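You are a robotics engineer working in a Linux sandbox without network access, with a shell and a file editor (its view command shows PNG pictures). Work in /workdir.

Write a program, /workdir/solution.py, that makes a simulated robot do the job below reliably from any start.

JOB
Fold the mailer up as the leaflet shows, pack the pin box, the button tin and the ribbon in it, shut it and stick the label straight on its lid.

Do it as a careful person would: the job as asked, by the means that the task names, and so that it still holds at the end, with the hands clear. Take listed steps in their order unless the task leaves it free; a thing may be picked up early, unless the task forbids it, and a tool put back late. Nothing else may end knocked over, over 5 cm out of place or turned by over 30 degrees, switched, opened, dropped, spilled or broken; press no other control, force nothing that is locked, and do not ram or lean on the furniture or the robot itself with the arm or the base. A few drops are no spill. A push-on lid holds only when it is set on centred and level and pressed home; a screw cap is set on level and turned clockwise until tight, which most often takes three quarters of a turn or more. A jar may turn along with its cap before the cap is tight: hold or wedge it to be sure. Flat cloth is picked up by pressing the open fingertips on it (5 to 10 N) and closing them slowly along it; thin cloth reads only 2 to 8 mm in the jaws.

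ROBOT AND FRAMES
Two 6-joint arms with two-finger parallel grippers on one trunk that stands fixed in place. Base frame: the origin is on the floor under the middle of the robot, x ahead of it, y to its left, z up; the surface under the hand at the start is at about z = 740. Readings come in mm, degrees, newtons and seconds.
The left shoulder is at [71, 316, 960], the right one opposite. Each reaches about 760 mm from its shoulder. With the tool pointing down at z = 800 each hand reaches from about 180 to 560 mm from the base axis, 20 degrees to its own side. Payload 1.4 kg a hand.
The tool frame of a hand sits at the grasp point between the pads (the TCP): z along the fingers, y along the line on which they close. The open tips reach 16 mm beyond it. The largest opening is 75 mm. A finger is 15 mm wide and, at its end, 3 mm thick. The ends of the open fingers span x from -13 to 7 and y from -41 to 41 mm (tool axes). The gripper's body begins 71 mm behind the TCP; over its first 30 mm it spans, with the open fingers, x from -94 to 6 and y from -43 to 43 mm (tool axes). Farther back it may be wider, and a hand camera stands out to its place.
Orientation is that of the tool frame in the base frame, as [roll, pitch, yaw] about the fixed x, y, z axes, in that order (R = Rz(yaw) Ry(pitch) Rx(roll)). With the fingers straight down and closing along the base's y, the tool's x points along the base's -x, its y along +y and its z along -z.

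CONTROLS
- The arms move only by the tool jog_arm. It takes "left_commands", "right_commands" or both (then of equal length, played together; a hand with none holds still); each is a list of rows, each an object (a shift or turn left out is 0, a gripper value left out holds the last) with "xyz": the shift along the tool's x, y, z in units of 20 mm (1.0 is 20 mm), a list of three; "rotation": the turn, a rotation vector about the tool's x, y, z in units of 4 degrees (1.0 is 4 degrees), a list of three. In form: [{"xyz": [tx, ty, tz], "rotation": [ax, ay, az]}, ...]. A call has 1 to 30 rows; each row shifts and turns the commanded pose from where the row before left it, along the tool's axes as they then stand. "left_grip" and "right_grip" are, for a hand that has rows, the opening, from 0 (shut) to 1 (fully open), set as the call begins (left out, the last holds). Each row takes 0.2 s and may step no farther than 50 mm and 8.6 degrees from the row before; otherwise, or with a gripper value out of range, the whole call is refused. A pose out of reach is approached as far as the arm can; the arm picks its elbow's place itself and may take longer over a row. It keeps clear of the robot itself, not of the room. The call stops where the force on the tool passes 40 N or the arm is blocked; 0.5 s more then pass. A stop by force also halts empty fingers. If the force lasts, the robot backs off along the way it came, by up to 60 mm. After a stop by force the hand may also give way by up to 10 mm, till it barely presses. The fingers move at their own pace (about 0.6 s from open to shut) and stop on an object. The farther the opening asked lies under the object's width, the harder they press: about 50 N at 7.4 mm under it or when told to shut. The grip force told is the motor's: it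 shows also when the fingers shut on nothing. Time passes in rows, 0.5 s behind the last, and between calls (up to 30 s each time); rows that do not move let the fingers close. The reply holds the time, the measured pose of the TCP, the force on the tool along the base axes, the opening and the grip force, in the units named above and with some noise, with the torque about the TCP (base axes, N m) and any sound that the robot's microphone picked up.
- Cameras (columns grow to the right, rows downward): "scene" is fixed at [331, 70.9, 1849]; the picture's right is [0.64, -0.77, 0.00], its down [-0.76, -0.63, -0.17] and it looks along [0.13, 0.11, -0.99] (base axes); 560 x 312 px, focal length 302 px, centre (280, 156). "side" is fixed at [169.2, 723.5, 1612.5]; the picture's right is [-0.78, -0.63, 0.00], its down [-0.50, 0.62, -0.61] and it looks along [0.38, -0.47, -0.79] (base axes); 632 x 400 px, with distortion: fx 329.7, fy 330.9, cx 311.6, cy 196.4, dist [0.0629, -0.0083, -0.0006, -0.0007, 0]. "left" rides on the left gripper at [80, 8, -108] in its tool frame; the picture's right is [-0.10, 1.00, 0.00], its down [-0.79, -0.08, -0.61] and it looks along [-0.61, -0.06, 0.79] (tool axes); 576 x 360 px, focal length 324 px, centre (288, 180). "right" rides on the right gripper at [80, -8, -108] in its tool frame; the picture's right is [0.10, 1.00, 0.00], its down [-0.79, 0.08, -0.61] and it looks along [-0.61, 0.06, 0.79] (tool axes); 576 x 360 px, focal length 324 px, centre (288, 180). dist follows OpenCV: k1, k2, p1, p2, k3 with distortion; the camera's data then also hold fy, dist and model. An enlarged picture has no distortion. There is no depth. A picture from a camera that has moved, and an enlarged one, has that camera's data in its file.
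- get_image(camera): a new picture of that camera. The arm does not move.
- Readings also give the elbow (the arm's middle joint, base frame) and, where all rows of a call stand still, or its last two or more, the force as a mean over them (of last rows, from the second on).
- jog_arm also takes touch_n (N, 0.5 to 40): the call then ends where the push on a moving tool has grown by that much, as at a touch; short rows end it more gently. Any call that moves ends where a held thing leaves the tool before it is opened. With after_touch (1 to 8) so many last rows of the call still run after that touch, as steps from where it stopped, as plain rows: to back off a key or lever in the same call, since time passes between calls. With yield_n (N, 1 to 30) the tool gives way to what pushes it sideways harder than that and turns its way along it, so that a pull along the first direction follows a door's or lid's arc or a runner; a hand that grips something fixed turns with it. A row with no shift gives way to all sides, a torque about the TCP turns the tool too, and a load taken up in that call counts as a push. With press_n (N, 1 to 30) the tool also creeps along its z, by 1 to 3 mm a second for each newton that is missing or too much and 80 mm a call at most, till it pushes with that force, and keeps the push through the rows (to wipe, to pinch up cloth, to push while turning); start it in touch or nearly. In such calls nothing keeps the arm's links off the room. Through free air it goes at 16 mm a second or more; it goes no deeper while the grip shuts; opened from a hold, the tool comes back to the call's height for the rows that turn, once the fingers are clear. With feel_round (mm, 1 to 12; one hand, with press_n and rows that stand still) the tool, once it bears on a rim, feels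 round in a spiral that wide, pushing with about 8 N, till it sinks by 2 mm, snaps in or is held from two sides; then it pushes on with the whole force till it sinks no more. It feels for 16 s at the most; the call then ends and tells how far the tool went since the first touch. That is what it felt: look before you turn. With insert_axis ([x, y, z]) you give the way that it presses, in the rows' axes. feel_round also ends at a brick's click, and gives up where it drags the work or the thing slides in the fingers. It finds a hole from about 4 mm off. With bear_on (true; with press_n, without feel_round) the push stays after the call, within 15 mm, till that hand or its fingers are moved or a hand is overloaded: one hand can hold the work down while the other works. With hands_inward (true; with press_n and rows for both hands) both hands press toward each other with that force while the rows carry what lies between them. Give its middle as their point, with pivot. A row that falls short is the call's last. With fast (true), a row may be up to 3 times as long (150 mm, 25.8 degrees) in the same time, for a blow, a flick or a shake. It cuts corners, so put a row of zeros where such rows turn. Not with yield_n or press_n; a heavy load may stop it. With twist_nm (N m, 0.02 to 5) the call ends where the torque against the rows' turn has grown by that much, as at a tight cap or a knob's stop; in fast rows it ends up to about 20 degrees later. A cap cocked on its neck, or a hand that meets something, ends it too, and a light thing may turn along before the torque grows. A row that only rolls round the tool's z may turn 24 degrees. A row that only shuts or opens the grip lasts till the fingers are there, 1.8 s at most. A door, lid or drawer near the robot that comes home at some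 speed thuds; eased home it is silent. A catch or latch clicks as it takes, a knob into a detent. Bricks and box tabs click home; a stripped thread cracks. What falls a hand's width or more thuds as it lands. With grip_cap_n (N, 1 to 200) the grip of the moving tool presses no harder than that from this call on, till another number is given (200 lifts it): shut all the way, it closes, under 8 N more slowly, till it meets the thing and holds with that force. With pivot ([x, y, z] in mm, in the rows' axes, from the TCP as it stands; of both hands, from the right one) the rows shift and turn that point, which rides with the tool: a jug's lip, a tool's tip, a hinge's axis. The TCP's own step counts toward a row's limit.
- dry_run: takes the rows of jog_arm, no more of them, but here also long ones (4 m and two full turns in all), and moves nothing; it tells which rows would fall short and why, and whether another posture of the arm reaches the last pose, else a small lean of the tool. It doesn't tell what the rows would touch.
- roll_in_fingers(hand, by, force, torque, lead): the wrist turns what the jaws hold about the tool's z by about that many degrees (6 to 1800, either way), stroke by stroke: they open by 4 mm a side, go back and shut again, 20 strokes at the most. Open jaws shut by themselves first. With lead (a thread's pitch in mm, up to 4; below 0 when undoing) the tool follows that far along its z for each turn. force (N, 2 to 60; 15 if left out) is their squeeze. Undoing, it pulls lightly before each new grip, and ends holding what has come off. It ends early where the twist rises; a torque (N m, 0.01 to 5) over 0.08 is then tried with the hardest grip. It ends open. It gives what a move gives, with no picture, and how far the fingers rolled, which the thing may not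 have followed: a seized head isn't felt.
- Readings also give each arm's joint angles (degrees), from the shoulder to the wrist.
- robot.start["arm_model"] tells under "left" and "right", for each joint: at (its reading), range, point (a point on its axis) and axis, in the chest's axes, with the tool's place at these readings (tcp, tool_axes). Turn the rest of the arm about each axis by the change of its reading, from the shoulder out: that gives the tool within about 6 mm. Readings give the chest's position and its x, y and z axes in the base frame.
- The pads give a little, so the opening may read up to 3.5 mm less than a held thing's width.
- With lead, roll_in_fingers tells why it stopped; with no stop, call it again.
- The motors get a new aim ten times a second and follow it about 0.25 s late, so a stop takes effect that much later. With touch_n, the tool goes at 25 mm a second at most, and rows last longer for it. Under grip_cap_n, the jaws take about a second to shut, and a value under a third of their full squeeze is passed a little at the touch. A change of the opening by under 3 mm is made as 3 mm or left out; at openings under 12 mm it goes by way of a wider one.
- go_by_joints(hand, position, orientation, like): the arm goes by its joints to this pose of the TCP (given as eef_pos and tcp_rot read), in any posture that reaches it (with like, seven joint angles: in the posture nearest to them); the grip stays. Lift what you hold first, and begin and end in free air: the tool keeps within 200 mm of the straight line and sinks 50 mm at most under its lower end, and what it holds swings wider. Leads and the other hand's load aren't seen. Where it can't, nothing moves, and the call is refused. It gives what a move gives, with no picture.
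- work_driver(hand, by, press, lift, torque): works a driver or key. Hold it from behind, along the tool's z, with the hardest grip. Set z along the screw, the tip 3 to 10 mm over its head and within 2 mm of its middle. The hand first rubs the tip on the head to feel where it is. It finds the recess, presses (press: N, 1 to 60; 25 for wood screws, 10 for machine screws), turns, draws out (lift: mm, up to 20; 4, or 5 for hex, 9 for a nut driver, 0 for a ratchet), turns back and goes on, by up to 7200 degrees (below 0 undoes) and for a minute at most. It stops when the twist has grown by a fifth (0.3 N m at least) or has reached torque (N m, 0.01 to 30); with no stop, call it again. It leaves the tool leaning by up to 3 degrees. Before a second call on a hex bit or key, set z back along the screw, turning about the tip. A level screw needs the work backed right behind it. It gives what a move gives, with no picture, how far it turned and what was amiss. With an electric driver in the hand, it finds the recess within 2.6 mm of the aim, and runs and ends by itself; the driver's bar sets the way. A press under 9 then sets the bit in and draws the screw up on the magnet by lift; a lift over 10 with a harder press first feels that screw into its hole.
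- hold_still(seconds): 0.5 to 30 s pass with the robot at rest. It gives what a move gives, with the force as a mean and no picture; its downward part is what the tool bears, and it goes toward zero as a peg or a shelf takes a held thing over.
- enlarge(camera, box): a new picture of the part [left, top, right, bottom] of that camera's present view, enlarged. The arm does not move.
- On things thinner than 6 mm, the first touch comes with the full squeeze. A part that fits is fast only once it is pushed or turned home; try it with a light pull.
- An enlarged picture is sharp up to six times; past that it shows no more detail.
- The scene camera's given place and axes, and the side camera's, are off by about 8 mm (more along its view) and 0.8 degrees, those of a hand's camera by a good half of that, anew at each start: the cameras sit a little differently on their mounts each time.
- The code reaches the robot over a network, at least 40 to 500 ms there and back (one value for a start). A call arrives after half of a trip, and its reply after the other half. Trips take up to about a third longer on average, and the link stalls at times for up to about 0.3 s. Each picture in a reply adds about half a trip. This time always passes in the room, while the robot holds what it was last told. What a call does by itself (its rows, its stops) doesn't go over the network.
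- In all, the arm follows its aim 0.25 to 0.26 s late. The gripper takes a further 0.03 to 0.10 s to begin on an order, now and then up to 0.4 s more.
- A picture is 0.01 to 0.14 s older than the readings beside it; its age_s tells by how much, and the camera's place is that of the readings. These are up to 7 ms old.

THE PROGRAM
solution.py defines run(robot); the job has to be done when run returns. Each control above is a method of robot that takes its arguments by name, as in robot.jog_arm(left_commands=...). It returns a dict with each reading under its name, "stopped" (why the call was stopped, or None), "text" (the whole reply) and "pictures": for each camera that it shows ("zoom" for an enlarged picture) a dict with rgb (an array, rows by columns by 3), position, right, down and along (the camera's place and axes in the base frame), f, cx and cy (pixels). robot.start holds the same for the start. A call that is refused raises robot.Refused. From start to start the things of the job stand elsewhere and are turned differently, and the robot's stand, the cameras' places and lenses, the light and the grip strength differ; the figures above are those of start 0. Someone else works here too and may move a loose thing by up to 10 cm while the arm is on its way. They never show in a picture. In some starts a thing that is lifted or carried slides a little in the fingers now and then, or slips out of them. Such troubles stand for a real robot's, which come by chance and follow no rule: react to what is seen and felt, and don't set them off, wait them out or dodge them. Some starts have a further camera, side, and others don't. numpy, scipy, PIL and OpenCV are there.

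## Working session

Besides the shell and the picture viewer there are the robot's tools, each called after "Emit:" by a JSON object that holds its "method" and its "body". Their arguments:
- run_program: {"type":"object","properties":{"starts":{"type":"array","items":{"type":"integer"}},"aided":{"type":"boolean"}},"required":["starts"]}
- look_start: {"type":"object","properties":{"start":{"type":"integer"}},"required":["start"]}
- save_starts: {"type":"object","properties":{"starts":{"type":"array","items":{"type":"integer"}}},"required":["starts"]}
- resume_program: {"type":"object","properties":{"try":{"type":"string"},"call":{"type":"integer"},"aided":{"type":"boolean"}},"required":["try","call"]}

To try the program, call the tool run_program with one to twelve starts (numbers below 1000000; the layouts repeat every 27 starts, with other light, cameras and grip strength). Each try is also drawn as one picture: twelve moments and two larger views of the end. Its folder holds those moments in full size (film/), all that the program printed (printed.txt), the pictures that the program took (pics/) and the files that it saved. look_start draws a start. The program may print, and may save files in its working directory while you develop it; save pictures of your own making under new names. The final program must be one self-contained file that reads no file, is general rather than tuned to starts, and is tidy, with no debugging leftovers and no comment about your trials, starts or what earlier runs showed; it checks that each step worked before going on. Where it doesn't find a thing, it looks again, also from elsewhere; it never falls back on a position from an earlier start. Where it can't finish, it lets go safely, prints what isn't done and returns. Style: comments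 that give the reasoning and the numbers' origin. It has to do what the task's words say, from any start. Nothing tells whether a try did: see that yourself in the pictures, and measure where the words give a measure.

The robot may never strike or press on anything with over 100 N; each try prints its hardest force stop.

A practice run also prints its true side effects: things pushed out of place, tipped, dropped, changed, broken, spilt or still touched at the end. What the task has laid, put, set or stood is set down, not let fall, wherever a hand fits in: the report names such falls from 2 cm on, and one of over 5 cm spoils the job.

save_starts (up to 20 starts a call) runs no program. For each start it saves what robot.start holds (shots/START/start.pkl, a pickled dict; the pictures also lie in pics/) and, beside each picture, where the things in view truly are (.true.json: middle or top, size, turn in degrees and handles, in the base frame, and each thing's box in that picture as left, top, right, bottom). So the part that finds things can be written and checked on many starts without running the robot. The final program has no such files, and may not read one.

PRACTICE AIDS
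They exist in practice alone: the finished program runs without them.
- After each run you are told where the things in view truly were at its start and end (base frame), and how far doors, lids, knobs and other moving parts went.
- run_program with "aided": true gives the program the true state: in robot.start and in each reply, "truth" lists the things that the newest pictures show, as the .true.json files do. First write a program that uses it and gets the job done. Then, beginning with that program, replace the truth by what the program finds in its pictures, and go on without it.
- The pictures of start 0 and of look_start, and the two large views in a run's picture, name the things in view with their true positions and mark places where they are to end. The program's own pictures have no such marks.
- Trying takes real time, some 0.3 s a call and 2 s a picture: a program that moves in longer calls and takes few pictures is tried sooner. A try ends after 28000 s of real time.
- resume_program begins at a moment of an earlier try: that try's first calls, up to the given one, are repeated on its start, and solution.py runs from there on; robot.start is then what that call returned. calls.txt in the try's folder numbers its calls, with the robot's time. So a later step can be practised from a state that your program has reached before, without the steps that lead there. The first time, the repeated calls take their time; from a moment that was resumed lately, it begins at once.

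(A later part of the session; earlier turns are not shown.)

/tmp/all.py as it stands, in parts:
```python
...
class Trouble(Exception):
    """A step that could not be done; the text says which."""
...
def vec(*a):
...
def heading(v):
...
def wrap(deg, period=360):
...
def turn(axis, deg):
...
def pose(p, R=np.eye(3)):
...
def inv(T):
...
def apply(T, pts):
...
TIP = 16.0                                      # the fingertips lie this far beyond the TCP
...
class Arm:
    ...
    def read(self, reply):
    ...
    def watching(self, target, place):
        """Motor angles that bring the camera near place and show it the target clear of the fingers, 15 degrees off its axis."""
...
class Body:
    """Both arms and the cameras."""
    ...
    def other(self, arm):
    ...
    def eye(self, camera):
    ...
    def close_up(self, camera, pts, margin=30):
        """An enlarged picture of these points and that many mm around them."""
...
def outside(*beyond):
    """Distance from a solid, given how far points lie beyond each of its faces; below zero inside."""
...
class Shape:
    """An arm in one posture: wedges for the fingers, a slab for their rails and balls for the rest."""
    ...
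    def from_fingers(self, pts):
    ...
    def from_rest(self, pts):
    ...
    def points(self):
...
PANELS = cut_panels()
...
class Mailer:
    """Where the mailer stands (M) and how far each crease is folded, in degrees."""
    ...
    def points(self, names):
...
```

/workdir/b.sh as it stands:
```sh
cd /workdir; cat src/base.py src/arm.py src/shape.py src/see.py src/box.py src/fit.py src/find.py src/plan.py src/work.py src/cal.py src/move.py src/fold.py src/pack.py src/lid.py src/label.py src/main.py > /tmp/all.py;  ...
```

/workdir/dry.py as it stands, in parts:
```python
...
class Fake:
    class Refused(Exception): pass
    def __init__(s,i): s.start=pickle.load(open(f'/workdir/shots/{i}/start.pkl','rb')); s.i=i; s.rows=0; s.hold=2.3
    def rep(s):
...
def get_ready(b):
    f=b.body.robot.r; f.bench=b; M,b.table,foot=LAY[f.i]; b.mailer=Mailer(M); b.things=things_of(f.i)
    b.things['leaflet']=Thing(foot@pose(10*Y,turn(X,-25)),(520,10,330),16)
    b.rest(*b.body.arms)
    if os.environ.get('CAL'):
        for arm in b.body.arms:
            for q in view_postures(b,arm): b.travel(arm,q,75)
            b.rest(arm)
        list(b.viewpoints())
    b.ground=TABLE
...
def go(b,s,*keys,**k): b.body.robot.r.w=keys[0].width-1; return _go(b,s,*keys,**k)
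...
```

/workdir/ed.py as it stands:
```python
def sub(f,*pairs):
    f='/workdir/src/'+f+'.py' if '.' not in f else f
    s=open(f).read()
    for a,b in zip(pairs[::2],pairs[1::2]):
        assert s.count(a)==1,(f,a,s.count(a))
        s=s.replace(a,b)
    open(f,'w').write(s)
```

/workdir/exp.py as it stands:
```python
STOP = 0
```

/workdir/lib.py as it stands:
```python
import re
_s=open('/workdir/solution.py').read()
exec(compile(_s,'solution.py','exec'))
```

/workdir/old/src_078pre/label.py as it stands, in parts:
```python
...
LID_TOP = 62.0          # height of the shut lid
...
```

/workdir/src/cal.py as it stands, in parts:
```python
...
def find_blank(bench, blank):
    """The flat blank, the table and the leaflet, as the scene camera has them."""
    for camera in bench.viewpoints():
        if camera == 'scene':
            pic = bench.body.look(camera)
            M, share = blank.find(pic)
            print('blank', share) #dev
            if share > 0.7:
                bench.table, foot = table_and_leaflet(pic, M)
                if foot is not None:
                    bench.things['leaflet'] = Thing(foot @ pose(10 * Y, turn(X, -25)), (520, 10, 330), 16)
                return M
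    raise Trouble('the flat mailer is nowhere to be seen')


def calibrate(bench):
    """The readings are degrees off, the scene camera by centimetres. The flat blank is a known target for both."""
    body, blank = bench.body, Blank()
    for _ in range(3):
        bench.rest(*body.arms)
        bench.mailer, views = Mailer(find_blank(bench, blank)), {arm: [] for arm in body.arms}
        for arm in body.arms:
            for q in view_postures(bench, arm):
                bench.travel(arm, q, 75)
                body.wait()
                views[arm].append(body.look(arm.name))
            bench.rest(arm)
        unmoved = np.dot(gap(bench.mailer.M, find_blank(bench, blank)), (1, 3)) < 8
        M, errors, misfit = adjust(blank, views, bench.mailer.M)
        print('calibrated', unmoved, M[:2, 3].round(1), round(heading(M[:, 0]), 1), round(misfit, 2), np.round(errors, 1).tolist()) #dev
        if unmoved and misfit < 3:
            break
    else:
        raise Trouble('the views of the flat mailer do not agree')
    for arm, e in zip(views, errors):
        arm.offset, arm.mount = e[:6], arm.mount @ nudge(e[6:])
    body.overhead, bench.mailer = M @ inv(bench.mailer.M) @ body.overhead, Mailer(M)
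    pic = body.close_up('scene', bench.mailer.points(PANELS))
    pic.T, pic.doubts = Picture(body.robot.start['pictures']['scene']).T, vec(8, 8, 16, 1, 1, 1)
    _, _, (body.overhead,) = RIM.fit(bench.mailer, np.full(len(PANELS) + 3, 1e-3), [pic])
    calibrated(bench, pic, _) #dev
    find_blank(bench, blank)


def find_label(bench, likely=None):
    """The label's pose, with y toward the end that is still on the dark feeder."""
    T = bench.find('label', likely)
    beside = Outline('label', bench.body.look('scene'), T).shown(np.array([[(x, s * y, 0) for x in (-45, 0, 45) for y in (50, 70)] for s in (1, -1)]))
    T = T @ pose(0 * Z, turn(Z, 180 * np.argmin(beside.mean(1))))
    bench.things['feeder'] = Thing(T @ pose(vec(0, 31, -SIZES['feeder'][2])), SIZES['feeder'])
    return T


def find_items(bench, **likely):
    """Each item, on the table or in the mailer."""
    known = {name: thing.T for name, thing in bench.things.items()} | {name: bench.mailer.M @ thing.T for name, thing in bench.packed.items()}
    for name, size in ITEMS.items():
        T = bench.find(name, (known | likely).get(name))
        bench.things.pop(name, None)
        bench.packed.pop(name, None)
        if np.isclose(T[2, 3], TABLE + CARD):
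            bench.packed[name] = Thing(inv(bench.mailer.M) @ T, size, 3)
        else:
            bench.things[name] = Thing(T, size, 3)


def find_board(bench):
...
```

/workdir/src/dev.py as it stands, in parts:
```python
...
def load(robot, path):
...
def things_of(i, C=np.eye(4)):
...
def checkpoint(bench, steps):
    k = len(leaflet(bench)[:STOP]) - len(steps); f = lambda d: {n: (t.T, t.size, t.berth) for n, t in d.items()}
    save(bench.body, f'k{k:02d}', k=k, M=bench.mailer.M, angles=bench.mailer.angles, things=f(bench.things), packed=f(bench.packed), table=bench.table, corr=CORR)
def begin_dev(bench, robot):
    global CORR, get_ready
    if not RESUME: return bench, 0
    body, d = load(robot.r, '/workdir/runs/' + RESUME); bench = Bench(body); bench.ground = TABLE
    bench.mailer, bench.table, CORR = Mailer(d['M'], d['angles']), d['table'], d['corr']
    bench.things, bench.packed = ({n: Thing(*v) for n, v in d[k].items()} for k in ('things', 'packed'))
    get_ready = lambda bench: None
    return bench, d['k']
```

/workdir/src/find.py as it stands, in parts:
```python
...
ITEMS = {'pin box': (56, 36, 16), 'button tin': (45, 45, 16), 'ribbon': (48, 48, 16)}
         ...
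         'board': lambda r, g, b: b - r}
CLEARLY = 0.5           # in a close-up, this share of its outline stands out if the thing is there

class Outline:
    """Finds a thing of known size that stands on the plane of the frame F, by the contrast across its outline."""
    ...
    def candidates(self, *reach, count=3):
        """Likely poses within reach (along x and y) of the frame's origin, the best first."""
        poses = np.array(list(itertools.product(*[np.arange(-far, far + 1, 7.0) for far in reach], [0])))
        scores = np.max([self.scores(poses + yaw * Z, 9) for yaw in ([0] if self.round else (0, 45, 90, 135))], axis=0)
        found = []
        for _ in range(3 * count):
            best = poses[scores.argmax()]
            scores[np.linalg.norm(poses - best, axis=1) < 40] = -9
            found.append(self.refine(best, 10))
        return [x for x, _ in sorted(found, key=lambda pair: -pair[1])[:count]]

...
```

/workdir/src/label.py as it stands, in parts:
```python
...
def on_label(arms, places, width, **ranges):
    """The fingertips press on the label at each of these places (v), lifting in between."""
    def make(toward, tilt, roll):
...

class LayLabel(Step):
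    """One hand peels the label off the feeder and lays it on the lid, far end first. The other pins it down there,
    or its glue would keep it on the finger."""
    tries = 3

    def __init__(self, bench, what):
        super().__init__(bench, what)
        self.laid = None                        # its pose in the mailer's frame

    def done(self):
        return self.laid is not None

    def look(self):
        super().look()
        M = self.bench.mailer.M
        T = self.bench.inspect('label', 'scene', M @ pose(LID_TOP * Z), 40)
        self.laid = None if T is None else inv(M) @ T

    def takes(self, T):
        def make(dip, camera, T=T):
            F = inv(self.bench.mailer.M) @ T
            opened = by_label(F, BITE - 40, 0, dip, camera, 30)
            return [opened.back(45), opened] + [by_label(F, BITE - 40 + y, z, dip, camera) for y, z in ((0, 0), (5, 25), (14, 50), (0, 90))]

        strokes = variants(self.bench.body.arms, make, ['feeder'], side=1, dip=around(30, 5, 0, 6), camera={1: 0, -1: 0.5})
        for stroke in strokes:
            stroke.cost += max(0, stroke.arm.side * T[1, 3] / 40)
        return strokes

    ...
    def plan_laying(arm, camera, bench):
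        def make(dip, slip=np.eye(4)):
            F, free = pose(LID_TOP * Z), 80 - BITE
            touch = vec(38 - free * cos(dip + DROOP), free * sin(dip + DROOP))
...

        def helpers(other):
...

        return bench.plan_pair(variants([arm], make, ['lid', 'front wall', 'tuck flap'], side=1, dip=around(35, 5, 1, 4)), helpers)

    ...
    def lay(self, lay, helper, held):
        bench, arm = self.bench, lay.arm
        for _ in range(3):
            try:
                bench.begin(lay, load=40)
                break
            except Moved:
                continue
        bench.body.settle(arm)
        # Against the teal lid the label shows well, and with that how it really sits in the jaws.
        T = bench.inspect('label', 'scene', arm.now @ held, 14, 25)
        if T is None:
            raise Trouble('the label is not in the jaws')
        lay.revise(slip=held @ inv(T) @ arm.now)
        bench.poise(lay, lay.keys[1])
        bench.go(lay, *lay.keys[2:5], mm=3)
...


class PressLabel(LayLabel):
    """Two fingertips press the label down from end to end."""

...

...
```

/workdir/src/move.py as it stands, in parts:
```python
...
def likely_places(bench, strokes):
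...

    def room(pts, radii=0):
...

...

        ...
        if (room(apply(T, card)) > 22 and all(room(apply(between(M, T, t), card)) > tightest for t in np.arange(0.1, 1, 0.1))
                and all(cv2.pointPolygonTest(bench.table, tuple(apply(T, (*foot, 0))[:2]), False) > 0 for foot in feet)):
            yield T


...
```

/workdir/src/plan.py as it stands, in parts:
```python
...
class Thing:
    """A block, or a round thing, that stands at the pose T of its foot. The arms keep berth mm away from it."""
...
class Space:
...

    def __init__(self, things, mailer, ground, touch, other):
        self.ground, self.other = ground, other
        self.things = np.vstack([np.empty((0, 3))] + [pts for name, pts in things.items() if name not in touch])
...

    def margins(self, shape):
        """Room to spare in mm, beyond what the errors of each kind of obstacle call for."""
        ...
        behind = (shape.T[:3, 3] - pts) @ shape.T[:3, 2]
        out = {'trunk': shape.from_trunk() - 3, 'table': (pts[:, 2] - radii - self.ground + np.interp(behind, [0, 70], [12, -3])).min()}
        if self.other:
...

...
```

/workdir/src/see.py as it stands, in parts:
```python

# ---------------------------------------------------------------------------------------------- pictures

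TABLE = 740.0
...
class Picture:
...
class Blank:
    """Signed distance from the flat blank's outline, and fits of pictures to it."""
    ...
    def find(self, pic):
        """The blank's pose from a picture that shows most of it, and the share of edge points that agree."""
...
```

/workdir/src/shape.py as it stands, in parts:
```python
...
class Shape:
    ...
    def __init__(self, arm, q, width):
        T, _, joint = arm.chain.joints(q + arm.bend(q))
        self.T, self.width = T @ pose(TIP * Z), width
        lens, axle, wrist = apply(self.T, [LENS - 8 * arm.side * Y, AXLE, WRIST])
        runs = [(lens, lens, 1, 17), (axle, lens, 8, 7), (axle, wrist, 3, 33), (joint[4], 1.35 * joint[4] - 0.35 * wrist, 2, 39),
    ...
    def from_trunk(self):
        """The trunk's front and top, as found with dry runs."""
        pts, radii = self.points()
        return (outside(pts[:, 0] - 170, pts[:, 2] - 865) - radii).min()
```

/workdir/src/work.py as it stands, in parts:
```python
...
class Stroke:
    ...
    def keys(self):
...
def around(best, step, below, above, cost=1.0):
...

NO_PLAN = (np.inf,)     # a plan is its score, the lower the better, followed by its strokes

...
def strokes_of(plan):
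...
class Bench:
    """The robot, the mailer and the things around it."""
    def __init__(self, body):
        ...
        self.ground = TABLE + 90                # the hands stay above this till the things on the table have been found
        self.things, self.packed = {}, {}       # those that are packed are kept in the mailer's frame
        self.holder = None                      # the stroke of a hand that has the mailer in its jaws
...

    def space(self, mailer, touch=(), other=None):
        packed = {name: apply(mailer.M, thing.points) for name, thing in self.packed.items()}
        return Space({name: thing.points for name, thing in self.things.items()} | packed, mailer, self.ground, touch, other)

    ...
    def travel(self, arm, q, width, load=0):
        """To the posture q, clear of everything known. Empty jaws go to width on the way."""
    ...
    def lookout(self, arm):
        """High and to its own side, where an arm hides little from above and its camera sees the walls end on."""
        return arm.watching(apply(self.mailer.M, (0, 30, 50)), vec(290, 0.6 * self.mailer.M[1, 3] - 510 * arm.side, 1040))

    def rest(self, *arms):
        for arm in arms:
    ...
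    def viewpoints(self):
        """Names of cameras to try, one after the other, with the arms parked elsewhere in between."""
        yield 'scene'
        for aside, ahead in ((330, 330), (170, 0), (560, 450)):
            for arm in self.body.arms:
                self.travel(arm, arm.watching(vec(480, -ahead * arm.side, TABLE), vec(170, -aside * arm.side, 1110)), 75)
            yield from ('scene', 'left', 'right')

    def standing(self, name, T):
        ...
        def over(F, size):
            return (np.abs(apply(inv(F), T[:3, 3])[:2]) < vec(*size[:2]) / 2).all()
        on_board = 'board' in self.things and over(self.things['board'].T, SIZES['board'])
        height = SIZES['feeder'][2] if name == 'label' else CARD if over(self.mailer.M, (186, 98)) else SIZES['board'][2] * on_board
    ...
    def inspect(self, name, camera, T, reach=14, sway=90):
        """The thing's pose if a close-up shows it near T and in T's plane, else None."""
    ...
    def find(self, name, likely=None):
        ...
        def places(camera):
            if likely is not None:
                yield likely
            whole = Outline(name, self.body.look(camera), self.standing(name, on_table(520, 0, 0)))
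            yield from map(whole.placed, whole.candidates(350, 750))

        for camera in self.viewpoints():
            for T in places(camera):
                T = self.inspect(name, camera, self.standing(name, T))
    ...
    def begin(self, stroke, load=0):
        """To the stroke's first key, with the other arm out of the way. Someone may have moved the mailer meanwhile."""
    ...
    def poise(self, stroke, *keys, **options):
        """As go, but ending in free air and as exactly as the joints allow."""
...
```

View /workdir/m1.png

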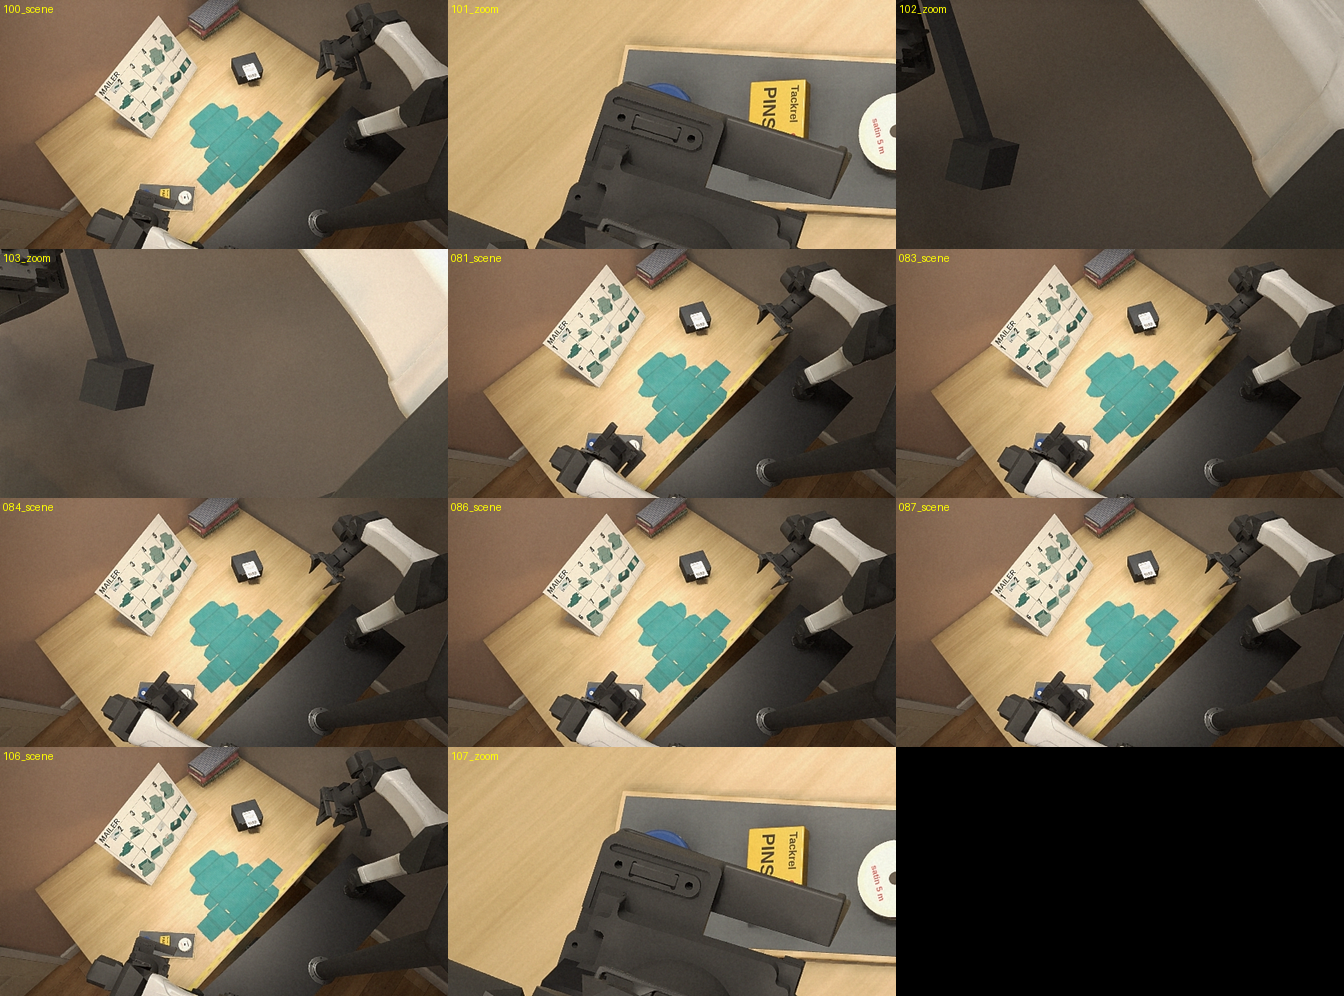

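```bash
cd /workdir && cat > /tmp/e.py <<'E'
from ed import sub
sub('shape','''        self.T, self.width = T @ pose(TIP * Z), width
''','''        self.T, self.width, self.shoulder = T @ pose(TIP * Z), width, joint[0]
''','''        """The trunk's front and top, as found with dry runs."""
        pts, radii = self.points()
        return (outside(pts[:, 0] - 170, pts[:, 2] - 865) - radii).min()
''','''        """From the trunk's front and top, as dry runs tell them, and with the hand from the arm's own base."""
        pts, radii = self.points()
        base = outside(np.linalg.norm((pts - self.shoulder)[:, :2], axis=1) - 70, pts[:, 2] - 1030) - radii
        return min((outside(pts[:, 0] - 170, pts[:, 2] - 865) - radii).min(), base[:-12].min())

    def hides(self, point, eye):
        sight = np.linspace(point, eye, 60)
        return min(self.from_fingers(sight).min(), self.from_rest(sight).min()) < 45
''')
sub('plan','''things, mailer, ground, touch, other):
        self.ground, self.other = ground, other''','''things, mailer, ground, span, touch, other):
        self.ground, self.span, self.other = ground, span, other''',
'''[12, -3])).min()}''','''[12, -3])).min(),
               'walls': (np.minimum(pts[:, 1] - self.span[0], self.span[1] - pts[:, 1]) - radii).min() + 40}''')
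sub('work','''        self.things, self.packed''','''        self.span = (-380, 380)                 # in y; a wall may stand close beyond the trunk and the table, as far as that is seen
        self.things, self.packed''',
'self.ground, touch, other)','self.ground, self.span, touch, other)',
'''    def space(self''','''    def on_top(self, x, y):
        return cv2.pointPolygonTest(self.table, (x, y), False) > 0

    def widen(self, *ys):
        self.span = min(*self.span, *ys), max(*self.span, *ys)

    def space(self''',
'''        return arm.watching(apply(self.mailer.M, (0, 30, 50)), vec(290, 0.6 * self.mailer.M[1, 3] - 510 * arm.side, 1040))
''','''        y = np.clip(0.6 * self.mailer.M[1, 3] - 490 * arm.side, self.span[0] + 20, self.span[1] - 20)
        return arm.watching(apply(self.mailer.M, (0, 30, 50)), vec(290, y, 1040))

    def parks(self, arm):
        """Further postures out of the way, with the camera on different parts of the table."""
        return [arm.watching(vec(480, -ahead * arm.side, TABLE), vec(x, np.clip(-aside * arm.side, self.span[0] + 90, self.span[1] - 90), 1110))
                for x, aside, ahead in ((170, 140, 150), (200, 330, 330), (150, 560, 520))]
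''',
'''        for aside, ahead in ((330, 330), (170, 0), (560, 450)):
            for arm in self.body.arms:
                self.travel(arm, arm.watching(vec(480, -ahead * arm.side, TABLE), vec(170, -aside * arm.side, 1110)), 75)
            yield from ('scene', 'left', 'right')
''','''        for postures in zip(*map(self.parks, self.body.arms)):
            for arm, q in zip(self.body.arms, postures):
                self.travel(arm, q, 75)
            yield from ('scene', 'left', 'right')

    def uncover(self, point):
        """Take an arm aside that hides the point from the scene camera."""
        for arm in self.body.arms:
            clear = [q for q in [arm.aim_q, self.lookout(arm)] + self.parks(arm) if not Shape(arm, q, 75).hides(point, self.body.overhead[:3, 3])]
            if clear and clear[0] is not arm.aim_q:
                self.travel(arm, clear[0], 75)
''',
'''on_board = 'board' in self.things and over(''','''on_board = 'board' not in self.things or over(''',
'''        for camera in self.viewpoints():
            for T in places''','''        if likely is not None:
            self.uncover(likely[:3, 3])
        for camera in self.viewpoints():
            for T in places''')
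sub('find','''return [x for x, _ in sorted(found, key=lambda pair: -pair[1])[:count]]''','''return [x for x, score in sorted(found, key=lambda pair: -pair[1])[:count] if score > CLEARLY / 3]''','CLEARLY = 0.5 ','CLEARLY = 0.42')
sub('move','all(cv2.pointPolygonTest(bench.table, tuple(apply(T, (*foot, 0))[:2]), False) > 0 for','all(bench.on_top(*apply(T, (*foot, 0))[:2]) for')
sub('cal','''                if foot is not None:''','''                bench.widen(*[y for y in range(-900, 900, 10) if bench.on_top(450, y)])
                if foot is not None:''',
'''    for _ in range(3):
        bench.rest''','''    bench.mailer = Mailer(find_blank(bench, blank))
    for _ in range(3):
        bench.rest''',
'''    body.overhead, bench.mailer = M @ inv(bench.mailer.M) @ body.overhead, Mailer(M)
    pic = body.close_up('scene', bench.mailer.points(PANELS))
    pic.T, pic.doubts = Picture(body.robot.start['pictures']['scene']).T, vec(8, 8, 16, 1, 1, 1)
''','''    pic = body.close_up('scene', bench.mailer.points(PANELS))
    bench.mailer, pic.doubts = Mailer(M), vec(8, 8, 16, 1, 1, 1)
''',
'''SIZES['feeder'])
    return T''','''SIZES['feeder'])
    bench.widen(*bench.things['feeder'].T[1, 3] + (-150, 150))
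    return T''',
'''            bench.things[name] = Thing(T, size, 3)
''','''            bench.things[name] = Thing(T, size, 3)
            bench.widen(*T[1, 3] + (-100, 100))
''')
s=open('src/label.py').read()
a=s.index("    def __init__(self, bench, what):"); b=s.index("    def takes(")
s=s[:a]+'''    def done(self):
        return self.laid

    def look(self):
        super().look()
        self.laid = label_on_lid(self.bench) is not None

'''+s[b:]
s=s.replace("    tries = 3\n","    tries, laid = 3, False\n")
s=s.replace('''class LayLabel(Step):''','''def label_on_lid(bench):
    """The label's pose on the lid, or None if it is not seen there."""
    F = bench.mailer.M @ pose(LID_TOP * Z)
    for camera in ('scene', 'left', 'right'):
        T = bench.inspect('label', camera, F, 40)
        if T is not None:
            return inv(F) @ T


class LayLabel(Step):''')
s=s.replace('''            except Moved:
                continue
''','''            except Moved:
                lay, helper = strokes_of(self.plan_laying(arm, lay.how['camera'], bench))
''').replace("def make(dip, slip=np.eye(4)):","def make(dip, camera, slip=np.eye(4)):").replace("side=1, dip=around(35, 5, 1, 4)), helpers)","side=1, dip=around(35, 5, 1, 4), camera={camera: 0}), helpers)")
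s=s.replace('''        T = bench.inspect('label', 'scene', arm.now @ held, 14, 25)
        if T is None:
            raise Trouble('the label is not in the jaws')
''','''        seen = (bench.inspect('label', camera, arm.now @ held, 14, 25) for camera in ('scene', helper.arm.name))
        T = next((T for T in seen if T is not None), None)
        if T is None:
            raise Trouble('the label is not in the jaws')
''')
s=s[:s.index('class PressLabel')]+'''class PressLabel(Step):
    """Two fingertips press the label down from end to end."""
    tries, pressed, straight = 2, False, False

    def done(self):
        return self.pressed and self.straight

    def look(self):
        super().look()
        T = label_on_lid(self.bench)
        self.straight = T is not None and abs(wrap(heading(T[:, 0]), 180)) < 8 and np.hypot(*T[:2, 3]) < 15

    def plan(self, bench):
        return bench.plan(on_label(bench.body.arms, (34, 22, 10, -2, -14, -25, -33), 30, toward={-90: 0}, tilt=around(10, 8, 1, 2), roll={0: 0}))

    def do(self, stroke):
        self.bench.begin(stroke)
        self.bench.poise(stroke, stroke.keys[1])
        self.bench.go(stroke, *stroke.keys[2:], mm=8)
        self.pressed = True
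'''
open('src/label.py','w').write(s)
sub('dev',"table=bench.table, corr","table=bench.table, span=bench.span, corr","    get_ready = lambda","    bench.span = d['span']\n    get_ready = lambda")
sub('/workdir/dry.py',"    b.rest(*b.body.arms)\n    if os","    b.widen(*[y for y in range(-900,900,10) if b.on_top(450,y)],*b.things['feeder'].T[1,3]+(-150,150),*[b.things[n].T[1,3]+100 for n in ITEMS])\n    b.rest(*b.body.arms)\n    if os")
E
PYTHONPATH=. python3 /tmp/e.py; pkill -f dry.py; cat /tmp/dry_all.txt; echo "STOP = 5" > exp.py; sh b.sh; cat > t6.py <<'E'
from lib import *
class R: pass
L=pickle.load(open('lay.pkl','rb'))
for i in range(27):
    r=R(); r.start=pickle.load(open(f'shots/{i}/start.pkl','rb')); b=Bench(Body(r)); M,b.table,f=L[i]; b.mailer=Mailer(M); th=things_of(i)
    b.widen(*[y for y in range(-900,900,10) if b.on_top(450,y)])
    Q={a:[b.lookout(a)]+b.parks(a) for a in b.body.arms}; eye=b.body.overhead[:3,3]
    S={a:[Shape(a,q,75) for q in Q[a]] for a in Q}
    print(i,eye.round(),round(Blank().find(Picture(r.start['pictures']['scene']))[1],2),{n[:3]:''.join('x' if any(S[a][k].hides(th[n].T[:3,3],eye) for a in Q) else '.' for k in range(4)) for n in list(ITEMS)+['feeder']},[round(min(min(b.space(b.mailer,other=S[b.body.other(a)][k]).margins(S[a][k]).values()) for a in Q)) for k in range(4)])
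print([(q,s.T[:3,3]) for q,s in zip(Q[b.body.left],S[b.body.left])])
E
python3 t6.py
```

```text
1: 68s calls 488 sim 1158s moves 6 tries 26 troubles 4 staged 1 Stopped: could not shut the lid (the right arm cannot reach its work).
0: 89s calls 435 sim 1070s moves 1 tries 26 troubles 0 staged 1 
2: 67s calls 455 sim 1122s moves 4 tries 25 troubles 0 staged 0 
3: 103s calls 514 sim 1249s moves 9 tries 26 troubles 0 staged 0 
4: 72s calls 484 sim 1177s moves 8 tries 24 troubles 0 staged 0 
5: 70s calls 465 sim 1163s moves 5 tries 25 troubles 0 staged 0 
6: 74s calls 461 sim 1142s moves 4 tries 26 troubles 1 staged 0 
0 [ 331.   71. 1849.] 0.91 {'pin': '....', 'but': '....', 'rib': '....', 'fee': '....'} [50, 50, 20, -37]
1 [ 120.  -81. 1746.] 0.81 {'pin': '.x..', 'but': '.x..', 'rib': '.x..', 'fee': 'xx..'} [34, 50, -9, -48]
2 [ 116.  261. 1768.] 0.85 {'pin': 'x.x.', 'but': 'x.x.', 'rib': 'xx..', 'fee': '....'} [50, 50, 50, 15]
3 [  96.  -23. 1780.] 0.85 {'pin': 'xxx.', 'but': 'xxx.', 'rib': 'xxx.', 'fee': '.x..'} [33, 50, -7, -44]
4 [ 175.  145. 1786.] 0.96 {'pin': 'x.x.', 'but': 'x.x.', 'rib': 'xx..', 'fee': '.x..'} [33, 50, -5, -45]
5 [ 280.  171. 1790.] 0.97 {'pin': '....', 'but': '....', 'rib': '....', 'fee': '....'} [33, 50, -9, -42]
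6 [ 242.  151. 1811.] 0.75 {'pin': '....', 'but': '....', 'rib': '....', 'fee': '....'} [50, 50, 50, -27]
7 [ 266.  145. 1820.] 0.71 {'pin': 'x.x.', 'but': 'x.x.', 'rib': 'x.xx', 'fee': '....'} [43, 50, -9, -48]
8 [ 672.  213. 1737.] 0.97 {'pin': '....', 'but': '....', 'rib': '....', 'fee': '....'} [50, 50, 50, 2]
9 [ 164.  115. 1849.] 0.85 {'pin': 'x.x.', 'but': 'xxx.', 'rib': 'x.x.', 'fee': '.x..'} [50, 50, 41, -35]
10 [ 269.  111. 1834.] 0.73 {'pin': '....', 'but': '....', 'rib': '....', 'fee': '.x..'} [50, 50, 50, -38]
11 [ 252.  140. 1849.] 0.99 {'pin': '..x.', 'but': '....', 'rib': '....', 'fee': '....'} [32, 50, -9, -48]
12 [ 122. -123. 1827.] 0.94 {'pin': '....', 'but': '....', 'rib': '....', 'fee': 'x.xx'} [33, 50, -9, -49]
13 [ 168.  144. 1795.] 0.87 {'pin': '.x..', 'but': '....', 'rib': '.x..', 'fee': 'xx..'} [35, 50, -9, -48]
14 [  74.   94. 2169.] 0.83 {'pin': 'x.x.', 'but': 'x.x.', 'rib': '....', 'fee': '....'} [36, 50, 30, -37]
15 [ 289.  -43. 1811.] 0.78 {'pin': '.x..', 'but': '.x..', 'rib': '.x..', 'fee': '....'} [50, 50, 50, -38]
16 [  43.   78. 1823.] 0.94 {'pin': 'xxx.', 'but': '..x.', 'rib': 'xxx.', 'fee': '.x..'} [50, 50, 40, -35]
17 [ 134.   93. 1840.] 1.0 {'pin': '....', 'but': '....', 'rib': 'xx..', 'fee': '.x..'} [34, 50, 50, -7]
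18 [  51.   95. 2147.] 0.76 {'pin': 'x.x.', 'but': '.x..', 'rib': 'x.x.', 'fee': '.x..'} [43, 50, 50, -25]
19 [ 162.   59. 1768.] 0.99 {'pin': '.x..', 'but': '.x..', 'rib': '....', 'fee': '.x..'} [33, 50, 31, -36]
20 [  28.  225. 1710.] 0.8 {'pin': 'x.x.', 'but': 'x.x.', 'rib': 'x.x.', 'fee': '....'} [33, 50, -9, -48]
21 [ 476.  107. 1859.] 0.99 {'pin': '....', 'but': '....', 'rib': '....', 'fee': '....'} [50, 50, 50, -12]
22 [ 223.   42. 1738.] 0.67 {'pin': '....', 'but': '....', 'rib': '....', 'fee': '.x..'} [34, 50, 50, -23]
23 [ 136.  258. 2137.] 0.95 {'pin': 'x.x.', 'but': 'x.x.', 'rib': 'x.x.', 'fee': '....'} [34, 50, -9, -42]
24 [   7.  -87. 2010.] 0.77 {'pin': 'xx..', 'but': 'xx..', 'rib': 'xx..', 'fee': '.x..'} [50, 50, 50, -28]
25 [ 338.  324. 1816.] 0.69 {'pin': '....', 'but': '....', 'rib': '....', 'fee': '.x..'} [50, 50, 50, 10]
26 [  84.  138. 1765.] 0.91 {'pin': '.x..', 'but': 'xx..', 'rib': '.x..', 'fee': 'xxx.'} [33, 50, -8, -44]
[(array([  -9.1,  -12.4,  111.5,   82. ,   48.8, -101.2]), array([288.8, 248.7, 996.9])), (array([ 31.5, -10.1, 101.8,  70.5,  96. ,  47.1]), array([ 282.1,  148.6, 1014.6])), (array([-23.6,  -8.9, 104.3,  72. ,  72.7,  13.4]), array([ 304.1,  337.2, 1007.1])), (array([-38.4, -26.5, 112.2,  69.9,  79.4,  17.4]), array([ 249. ,  390.4, 1026.5]))]
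```

```bash
cd /workdir && cat > /tmp/e.py <<'E'
from ed import sub
s=open('src/work.py').read()
a=s.index("    def parks("); b=s.index("    def rest(")
s=s[:a]+'''    def parks(self, arm, *swings):
        """Postures with the hand drawn in high and swung inward by so many degrees, as far as there is room."""
        postures = [vec(swing, -15, 105, 82, 90, 0) for swing in swings]
        return [q for q in postures if min(self.space(self.mailer).margins(Shape(arm, q, 75)).values()) > 5]

'''+s[b:]
open('src/work.py','w').write(s)
sub('work','''        for postures in zip(*map(self.parks, self.body.arms)):
            for arm, q in zip(self.body.arms, postures):
                self.travel(arm, q, 75)
''','''        for swing in SWINGS:
            for arm in self.body.arms:
                for q in self.parks(arm, swing):
                    self.travel(arm, q, 75)
''','''            clear = [q for q in [arm.aim_q, self.lookout(arm)] + self.parks(arm) if not Shape(arm, q, 75).hides(point, self.body.overhead[:3, 3])]
''','''            postures = [arm.aim_q, self.lookout(arm)] + self.parks(arm, *SWINGS[::-1])
            clear = [q for q in postures if not Shape(arm, q, 75).hides(point, self.body.overhead[:3, 3])]
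''','''NO_PLAN = (np.inf,) ''','''SWINGS = (40, -70, -35, 0)
NO_PLAN = (np.inf,) ''')
sub('cal','share > 0.7','share > 0.65')
E
PYTHONPATH=. python3 /tmp/e.py; sh b.sh; sed -i 's/Q={a:\[b.lookout(a)\]+b.parks(a) /Q={a:[b.lookout(a)]+b.parks(a,*SWINGS) /; s/^    print(i,eye.*/    print(i,{n[:3]:[sum(not s.hides(th[n].T[:3,3],eye) for s in S[a]) for a in Q] for n in list(ITEMS)+["feeder"]},[len(Q[a]) for a in Q],round(S[b.body.left][1].from_arm(S[b.body.right][1])))/' t6.py; python3 t6.py | cut -c1-400; CAL=1 STOP=1 python3 dry.py 7 20
```

```text
0 {'pin': [5, 3], 'but': [5, 3], 'rib': [5, 3], 'fee': [5, 3]} [5, 3] 150
1 {'pin': [4, 3], 'but': [5, 3], 'rib': [4, 3], 'fee': [5, 0]} [5, 3] 149
2 {'pin': [3, 5], 'but': [3, 5], 'rib': [3, 5], 'fee': [5, 5]} [5, 5] 150
3 {'pin': [1, 3], 'but': [2, 3], 'rib': [1, 3], 'fee': [5, 2]} [5, 3] 150
4 {'pin': [2, 3], 'but': [2, 3], 'rib': [2, 3], 'fee': [4, 2]} [4, 3] 150
5 {'pin': [5, 3], 'but': [5, 3], 'rib': [5, 3], 'fee': [5, 3]} [5, 3] 150
6 {'pin': [4, 5], 'but': [4, 5], 'rib': [4, 5], 'fee': [4, 5]} [4, 5] 150
7 {'pin': [2, 3], 'but': [3, 3], 'rib': [3, 3], 'fee': [5, 3]} [5, 3] 150
8 {'pin': [5, 5], 'but': [5, 5], 'rib': [5, 5], 'fee': [5, 5]} [5, 5] 150
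9 {'pin': [2, 4], 'but': [2, 4], 'rib': [3, 4], 'fee': [5, 4]} [5, 4] 150
10 {'pin': [4, 5], 'but': [4, 5], 'rib': [4, 5], 'fee': [4, 5]} [4, 5] 150
11 {'pin': [5, 3], 'but': [4, 3], 'rib': [5, 3], 'fee': [5, 3]} [5, 3] 150
12 {'pin': [3, 3], 'but': [3, 3], 'rib': [3, 3], 'fee': [3, 1]} [3, 3] 150
13 {'pin': [5, 3], 'but': [4, 3], 'rib': [5, 3], 'fee': [5, 2]} [5, 3] 150
14 {'pin': [3, 3], 'but': [2, 3], 'rib': [4, 3], 'fee': [5, 3]} [5, 3] 150
15 {'pin': [5, 4], 'but': [5, 4], 'rib': [3, 4], 'fee': [5, 4]} [5, 4] 150
16 {'pin': [3, 4], 'but': [4, 4], 'rib': [2, 4], 'fee': [5, 3]} [5, 4] 150
17 {'pin': [4, 4], 'but': [4, 4], 'rib': [2, 4], 'fee': [4, 4]} [4, 4] 150
18 {'pin': [3, 4], 'but': [3, 4], 'rib': [3, 4], 'fee': [5, 4]} [5, 4] 150
19 {'pin': [4, 3], 'but': [4, 3], 'rib': [5, 3], 'fee': [5, 3]} [5, 3] 150
20 {'pin': [2, 3], 'but': [3, 3], 'rib': [2, 3], 'fee': [5, 3]} [5, 3] 150
21 {'pin': [5, 5], 'but': [5, 5], 'rib': [5, 5], 'fee': [5, 5]} [5, 5] 150
22 {'pin': [5, 4], 'but': [5, 4], 'rib': [5, 4], 'fee': [5, 4]} [5, 4] 150
23 {'pin': [3, 3], 'but': [4, 3], 'rib': [2, 3], 'fee': [5, 3]} [5, 3] 150
24 {'pin': [2, 4], 'but': [2, 4], 'rib': [2, 4], 'fee': [5, 3]} [5, 4] 150
25 {'pin': [5, 5], 'but': [5, 5], 'rib': [5, 5], 'fee': [5, 5]} [5, 5] 150
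26 {'pin': [2, 4], 'but': [1, 4], 'rib': [2, 4], 'fee': [3, 1]} [3, 4] 150
[(array([  -9.1,  -12.4,  111.5,   82. ,   48.8, -101.2]), array([288.8, 248.7, 996.9])), (array([ 40., -15., 105.,  82.,  90.,   0.]), array([ 203.3,  179.8, 1013.6])), (array([  0., -15., 105.,  82.,  90.,   0.]), array([ 247. ,  300. , 1013.6]))]
20: 22s calls 67 sim 200s moves 1 tries 3 troubles 0 staged 0 
7: 25s calls 85 sim 250s moves 3 tries 3 troubles 0 staged 0 
```

```bash
cd /workdir && cat > /tmp/e.py <<'E'
from ed import sub
s=open('src/cal.py').read()
a=s.index("    beside = Outline("); b=s.index("    bench.things['feeder'] =")
s=s[:a]+"    T = T @ pose(0 * Z, turn(Z, 180 * (T[0, 1] < 0)))\n"+s[b:]
s=s.replace("with y toward the end that is still on the dark feeder.","with y toward the end that is still on the feeder: the free one faces the worker.")
open('src/cal.py','w').write(s)
E
PYTHONPATH=. python3 /tmp/e.py; echo "STOP = 5" > exp.py; sh b.sh
```

```text
(no output)
```

Emit:
{"method": "run_program", "body": {"starts": [8], "aided": true}}

```text
start 8: the program ran to its end; ended at 433 s after 194 calls; force stops 0; side effects: none; picture: runs/079_start8/film.png
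truly, at the start (base frame, mm): mailer middle [356.0, 19.0, 741.0], turned -120.0 degrees; pin box middle [529.0, 301.0, 756.0], turned 80.0 degrees; mailer inside top [359.0, 17.0, 743.0], turned -120.0 degrees; button tin middle [604.0, 280.0, 756.0], turned 62.0 degrees; ribbon middle [454.0, 323.0, 756.0], turned 94.0 degrees; label middle [413.0, -328.0, 815.0], turned -117.0 degrees; mailer right front ear middle [232.0, -37.0, 741.0], turned to -0.0 degrees (shut 90.0, open 0.0); mailer right outer wall middle [293.0, -88.0, 741.0], turned to -0.0 degrees (shut 90.0, open 0.0); mailer right wall top middle [276.0, -117.0, 741.0], turned to 0.0 degrees (shut 90.0, open 0.0); mailer right inner wall middle [260.0, -145.0, 741.0], turned to 0.0 degrees (shut 90.0, open 0.0); mailer front wall middle [287.0, 59.0, 741.0], turned to -0.0 degrees (shut 90.0, open 0.0); mailer right back ear middle [367.0, -116.0, 741.0], turned to 0.0 degrees (shut 90.0, open 0.0); mailer back wall middle [425.0, -21.0, 741.0], turned to 0.0 degrees (shut 90.0, open 0.0); mailer left front ear middle [345.0, 155.0, 741.0], turned to -0.0 degrees (shut 90.0, open 0.0); mailer right lid wing middle [439.0, -150.0, 741.0], turned to 0.0 degrees (shut 90.0, open 0.0); mailer lid middle [492.0, -60.0, 741.0], turned to -0.0 degrees (shut 90.0, open 0.0)
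truly, at the end (base frame, mm): mailer middle [344.0, -34.0, 772.0], turned -103.0 degrees; pin box middle [529.0, 301.0, 756.0], turned 80.0 degrees; mailer inside top [348.0, -35.0, 771.0], turned -103.0 degrees; button tin middle [604.0, 280.0, 756.0], turned 62.0 degrees; ribbon middle [454.0, 323.0, 756.0], turned 94.0 degrees; label middle [413.0, -328.0, 815.0], turned -117.0 degrees; mailer right inner wall middle [301.0, -220.0, 773.0], turned to 0.1 degrees (shut 90.0, open 0.0); mailer right front ear middle [259.0, -128.0, 821.0], turned to 0.3 degrees (shut 90.0, open 0.0); mailer right wall top middle [308.0, -188.0, 772.0], turned to 0.1 degrees (shut 90.0, open 0.0); label feeder middle [451.0, -348.0, 777.0], turned -117.0 degrees; mailer right outer wall middle [316.0, -155.0, 772.0], turned to 0.1 degrees (shut 90.0, open 0.0); mailer left front ear middle [309.0, 88.0, 821.0], turned to -0.2 degrees (shut 90.0, open 0.0); mailer left inner wall middle [387.0, 152.0, 773.0], turned to 0.0 degrees (shut 90.0, open 0.0); mailer left wall top middle [380.0, 120.0, 773.0], turned to 0.2 degrees (shut 90.0, open 0.0); mailer right back ear middle [385.0, -155.0, 752.0], turned to 27.2 degrees (shut 90.0, open 0.0); mailer left outer wall middle [372.0, 87.0, 772.0], turned to 0.2 degrees (shut 90.0, open 0.0)
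truly, parts that move: mailer right front ear turns from 90 (shut) to 0 (open) degrees: -0 at the start, -0 to 0.3 on the way, 0.3 at the end; mailer right outer wall turns from 90 (shut) to 0 (open) degrees: -0 at the start, -0.1 to 0.1 on the way, 0.1 at the end; mailer right wall top turns from 90 (shut) to 0 (open) degrees: 0 at the start, 0 to 0.1 on the way, 0.1 at the end; mailer right inner wall turns from 90 (shut) to 0 (open) degrees: 0 at the start, 0 to 0.1 on the way, 0.1 at the end; mailer front wall turns from 90 (shut) to 0 (open) degrees: -0 at the start, -0 to 0.1 on the way, 0.1 at the end; mailer right back ear turns from 90 (shut) to 0 (open) degrees: 0 at the start, 0 to 53.5 on the way, 27.2 at the end; mailer back wall turns from 90 (shut) to 0 (open) degrees: 0 at the start, 0 to 79.7 on the way, 38.1 at the end; mailer left front ear turns from 90 (shut) to 0 (open) degrees: -0 at the start, -0.2 to 0.1 on the way, -0.2 at the end
1.4  -0.4 -18.5]: rbe=29 | M -6.9 -1.4 -0.0 
  <99> 0.60 at [353.  37.] -118 err 0.0 0.3 -0.1 | rbe=32(29)
== fold up the back wall #0 call 99 real 129 cpu 11
  * 29.1 right 1 (24, 1, array([[ 6, 66], [56, 29]])) things:4 card:3 aimtrunk:7
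  <103> 0.56 at [353.  37.] -118 err 0.1 0.3 -0.1 
  [109] held tip [106.2  51.7  39.3] w 2.2 f [ 0.6  0.3 -3.9]: B=60 rbe=36 | M -0.2 -15.2 8.5 
  <116> 0.46 at [344.  45.] -112 err 0.0 0.4 -0.0 | B=29 rbe=29
== fold up the back wall #1 call 116 real 169 cpu 15
  * 23.2 right 1 (24, 1, array([[29, 81], [41, 27]])) table:5 card:3
  <120> 0.41 at [344.  45.] -112 err 0.1 0.2 -0.1 
  [130] held tip [110.4  43.4  35.9] w 2.2 f [-0.4  0.  -3.7]: B=80 rbe=27 | M 1.3 -0.8 -0.8 
  <137> 0.47 at [344.  45.] -112 err 0.1 0.1 0.0 | B=40 rbe=27
== fold up the back wall #2 call 137 real 211 cpu 22
  here 25.5 free 5.2 best 4.0 after 7
  * move [365.   0.] -105 x1.0 left 1 {u: -124, toward: 0, tilt: 0} 
  <141> 0.45 at [344.  44.] -113 err 0.1 0.3 -0.0 
  <150> 0.49 at [353.  16.] -110 err 0.1 -0.1 0.1 | B=38 rbe=27
  * 6.7 left -1 (40, -1, array([[ 50, 160], [ 22, -55]])) table:4 things:3
  <154> 0.58 at [352.  16.] -110 err 0.0 -0.0 0.2 
  TROUBLE the left jaws missed the card
  <168> -0.02 at [325.  -6.] -103 err 1.8 -10.0 0.1 | B=-3(38) rbe=24(27) lbe=-4(-0)
  <171> 0.14 at [325.  -5.] -103 err 1.1 -10.4 -0.0 | F=37 rfe=68(0) lfe=28(0) rbe=25 RO=-5(0) LO=-4(0) RT=16(0) LI=5(0)
  <174> 0.16 at [325.  -5.] -103 err 1.1 -10.3 -0.0 | F=44 rfe=59(0) lfe=74(0) rbe=25 lbe=-3 RO=-3(0) LO=-3(0) RT=4(0) LT=6(0) RI=3(0) LI=6(0)
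== fold up the back wall #3 call 174 real 302 cpu 62
  here inf free 26.3 best 27.3 after 1
  * move [425.   0.] -90 x1.0 left 1 {u: -124, toward: 0, tilt: 0} 
  <178> 0.28 at [330. -22.] -101 err 0.5 -9.5 0.1 
  TROUBLE the mailer was moved
  <185> 0.13 at [330. -22.] -101 err 0.8 -10.6 -0.1 | F=45(0) B=-3(38) rfe=59(0) lfe=74(-0) rbe=23(27) lbe=-4(-0) RO=-3(0) LO=-4(0) RT=4(0) LT=6(0) RI=3(0) LI=7(0)
  <188> 0.14 at [330. -22.] -101 err 0.5 -10.7 -0.1 | F=38 rfe=66(0) lfe=29(-0) rbe=24(27) LO=-4(0) LT=7(0) LI=8(0)
  <191> 0.14 at [330. -22.] -101 err 0.6 -10.7 -0.1 | F=38 rfe=65(0) lfe=29(-0) rbe=23(27) lbe=-3 LO=-4(0) LT=7(0) LI=8(0)
  <194> 0.14 at [330. -22.] -101 err 0.6 -10.8 -0.1 | F=40 B=-3 rfe=64(0) lfe=79(-0) rbe=24(27) lbe=-4 LO=-4(0) RT=3(0) LT=7(0) LI=7(0)
Stopped: the mailer cannot be made out.
Not done: fold up the back wall, lift the right inner wall, lift the left inner wall, fold up the front wall
```

```bash
cd /workdir && cat t5.py; grep -v "^$" runs/079_start8/printed.txt | head -22; python3 t5.py 079/154 079/168 2>&1 | tail -3
```

```text
from lib import *
import glob,sys
rows=[]
for a in sys.argv[1:]:
    r,n=a.split('/'); f=glob.glob(f'runs/{r}*/v{int(n):04d}.pkl')[0]
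    d=pickle.load(open(f,'rb')); pics=[]
    for p in d['pics']:
        q=Picture.__new__(Picture); q.__dict__.update(p); pics.append(q)
    g=Mailer(*d['guess']); t=Mailer(*d['true'])
    print(a,{SHORT[k]:round(v) for k,v in g.angles.items() if abs(v)>1})
    ims=[]
    for p in pics:
        im=p.rgb[...,::-1].copy()
        P,_,_=RIM.seen(Mailer(*d['found']) if 'found' in d else t,p.T[:3,3])
        for x in p.pixels(P): cv2.circle(im,tuple(np.int32(x).tolist()),1,(0,0,255),-1)
        ims.append(cv2.resize(im,(576,360)))
    rows.append(np.hstack(ims))
cv2.imwrite('m1.png',np.vstack(rows))
blank 0.9695652173913043
blank 0.9762931034482759
blank 0.9824175824175824
calibrated True [350.9  30.3] -118.2 1.61 [[-1.6, -0.5, 0.4, 2.7, 1.8, 1.8, 4.2, -1.1, 8.8, -0.5, -0.2, -0.2], [2.3, -0.6, -0.4, -1.5, 1.0, -1.0, -5.5, -3.6, -1.4, -0.0, 0.3, -0.2]]
scene 0.71 [8.9 1.7 8.5] corr [-5.4 10.7  0. ] 2.02
blank 0.9824175824175824
  (68) label scene 0.86 at [ 420. -315.  815.] by [0. 0. 0.] err [0.3 0.1] -0.6
  (70) pin box scene 0.76 at [513. 318. 748.] by [0.5 0.5 3.7] err [-0.5  0.6] 0.0
  (72) button tin scene 0.54 at [589. 298. 748.] by [-0.6 -0.5  0. ] err [-0.2 -1.3] -0.0
  (74) ribbon scene 0.82 at [438. 337. 748.] by [-0.5 -0.5  0. ] err [-0.7 -0.1] 0.0
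  (75) board scene 0.38 at [513. 319. 740.] by [-1.2 -0.5 -0.2] err [-0.7  1.1] -0.6
SAVED k00 call 76
== lift the right back ear #0 call 76 real 98 cpu 10
  * 1.5 left 1 {deg: 60, tilt: 8} 
  <80> 0.55 at [351.  30.] -118 err -0.1 0.0 -0.0 
   (90) stopped in row 8 (left hand): the held thing left the tool; the commanded pose is now the measured one
   (91) stopped (left hand): the held thing left the tool; the commanded pose is now the measured one
  [94] tipped tip [85.2 72.   5.5] w 37.3 f [ -1.4  -0.4 -18.5]: rbe=29 | M -6.9 -1.4 -0.0 
  <99> 0.60 at [353.  37.] -118 err 0.0 0.3 -0.1 | rbe=32(29)
== fold up the back wall #0 call 99 real 129 cpu 11
  * 29.1 right 1 (24, 1, array([[ 6, 66], [56, 29]])) things:4 card:3 aimtrunk:7
  <103> 0.56 at [353.  37.] -118 err 0.1 0.3 -0.1 
    return _nx.concatenate(arrs, 0, dtype=dtype, casting=casting)
           ~~~~~~~~~~~~~~~^^^^^^^^^^^^^^^^^^^^^^^^^^^^^^^^^^^^^^^
ValueError: all the input array dimensions except for the concatenation axis must match exactly, but along dimension 1, the array at index 0 has size 1152 and the array at index 1 has size 1728
```

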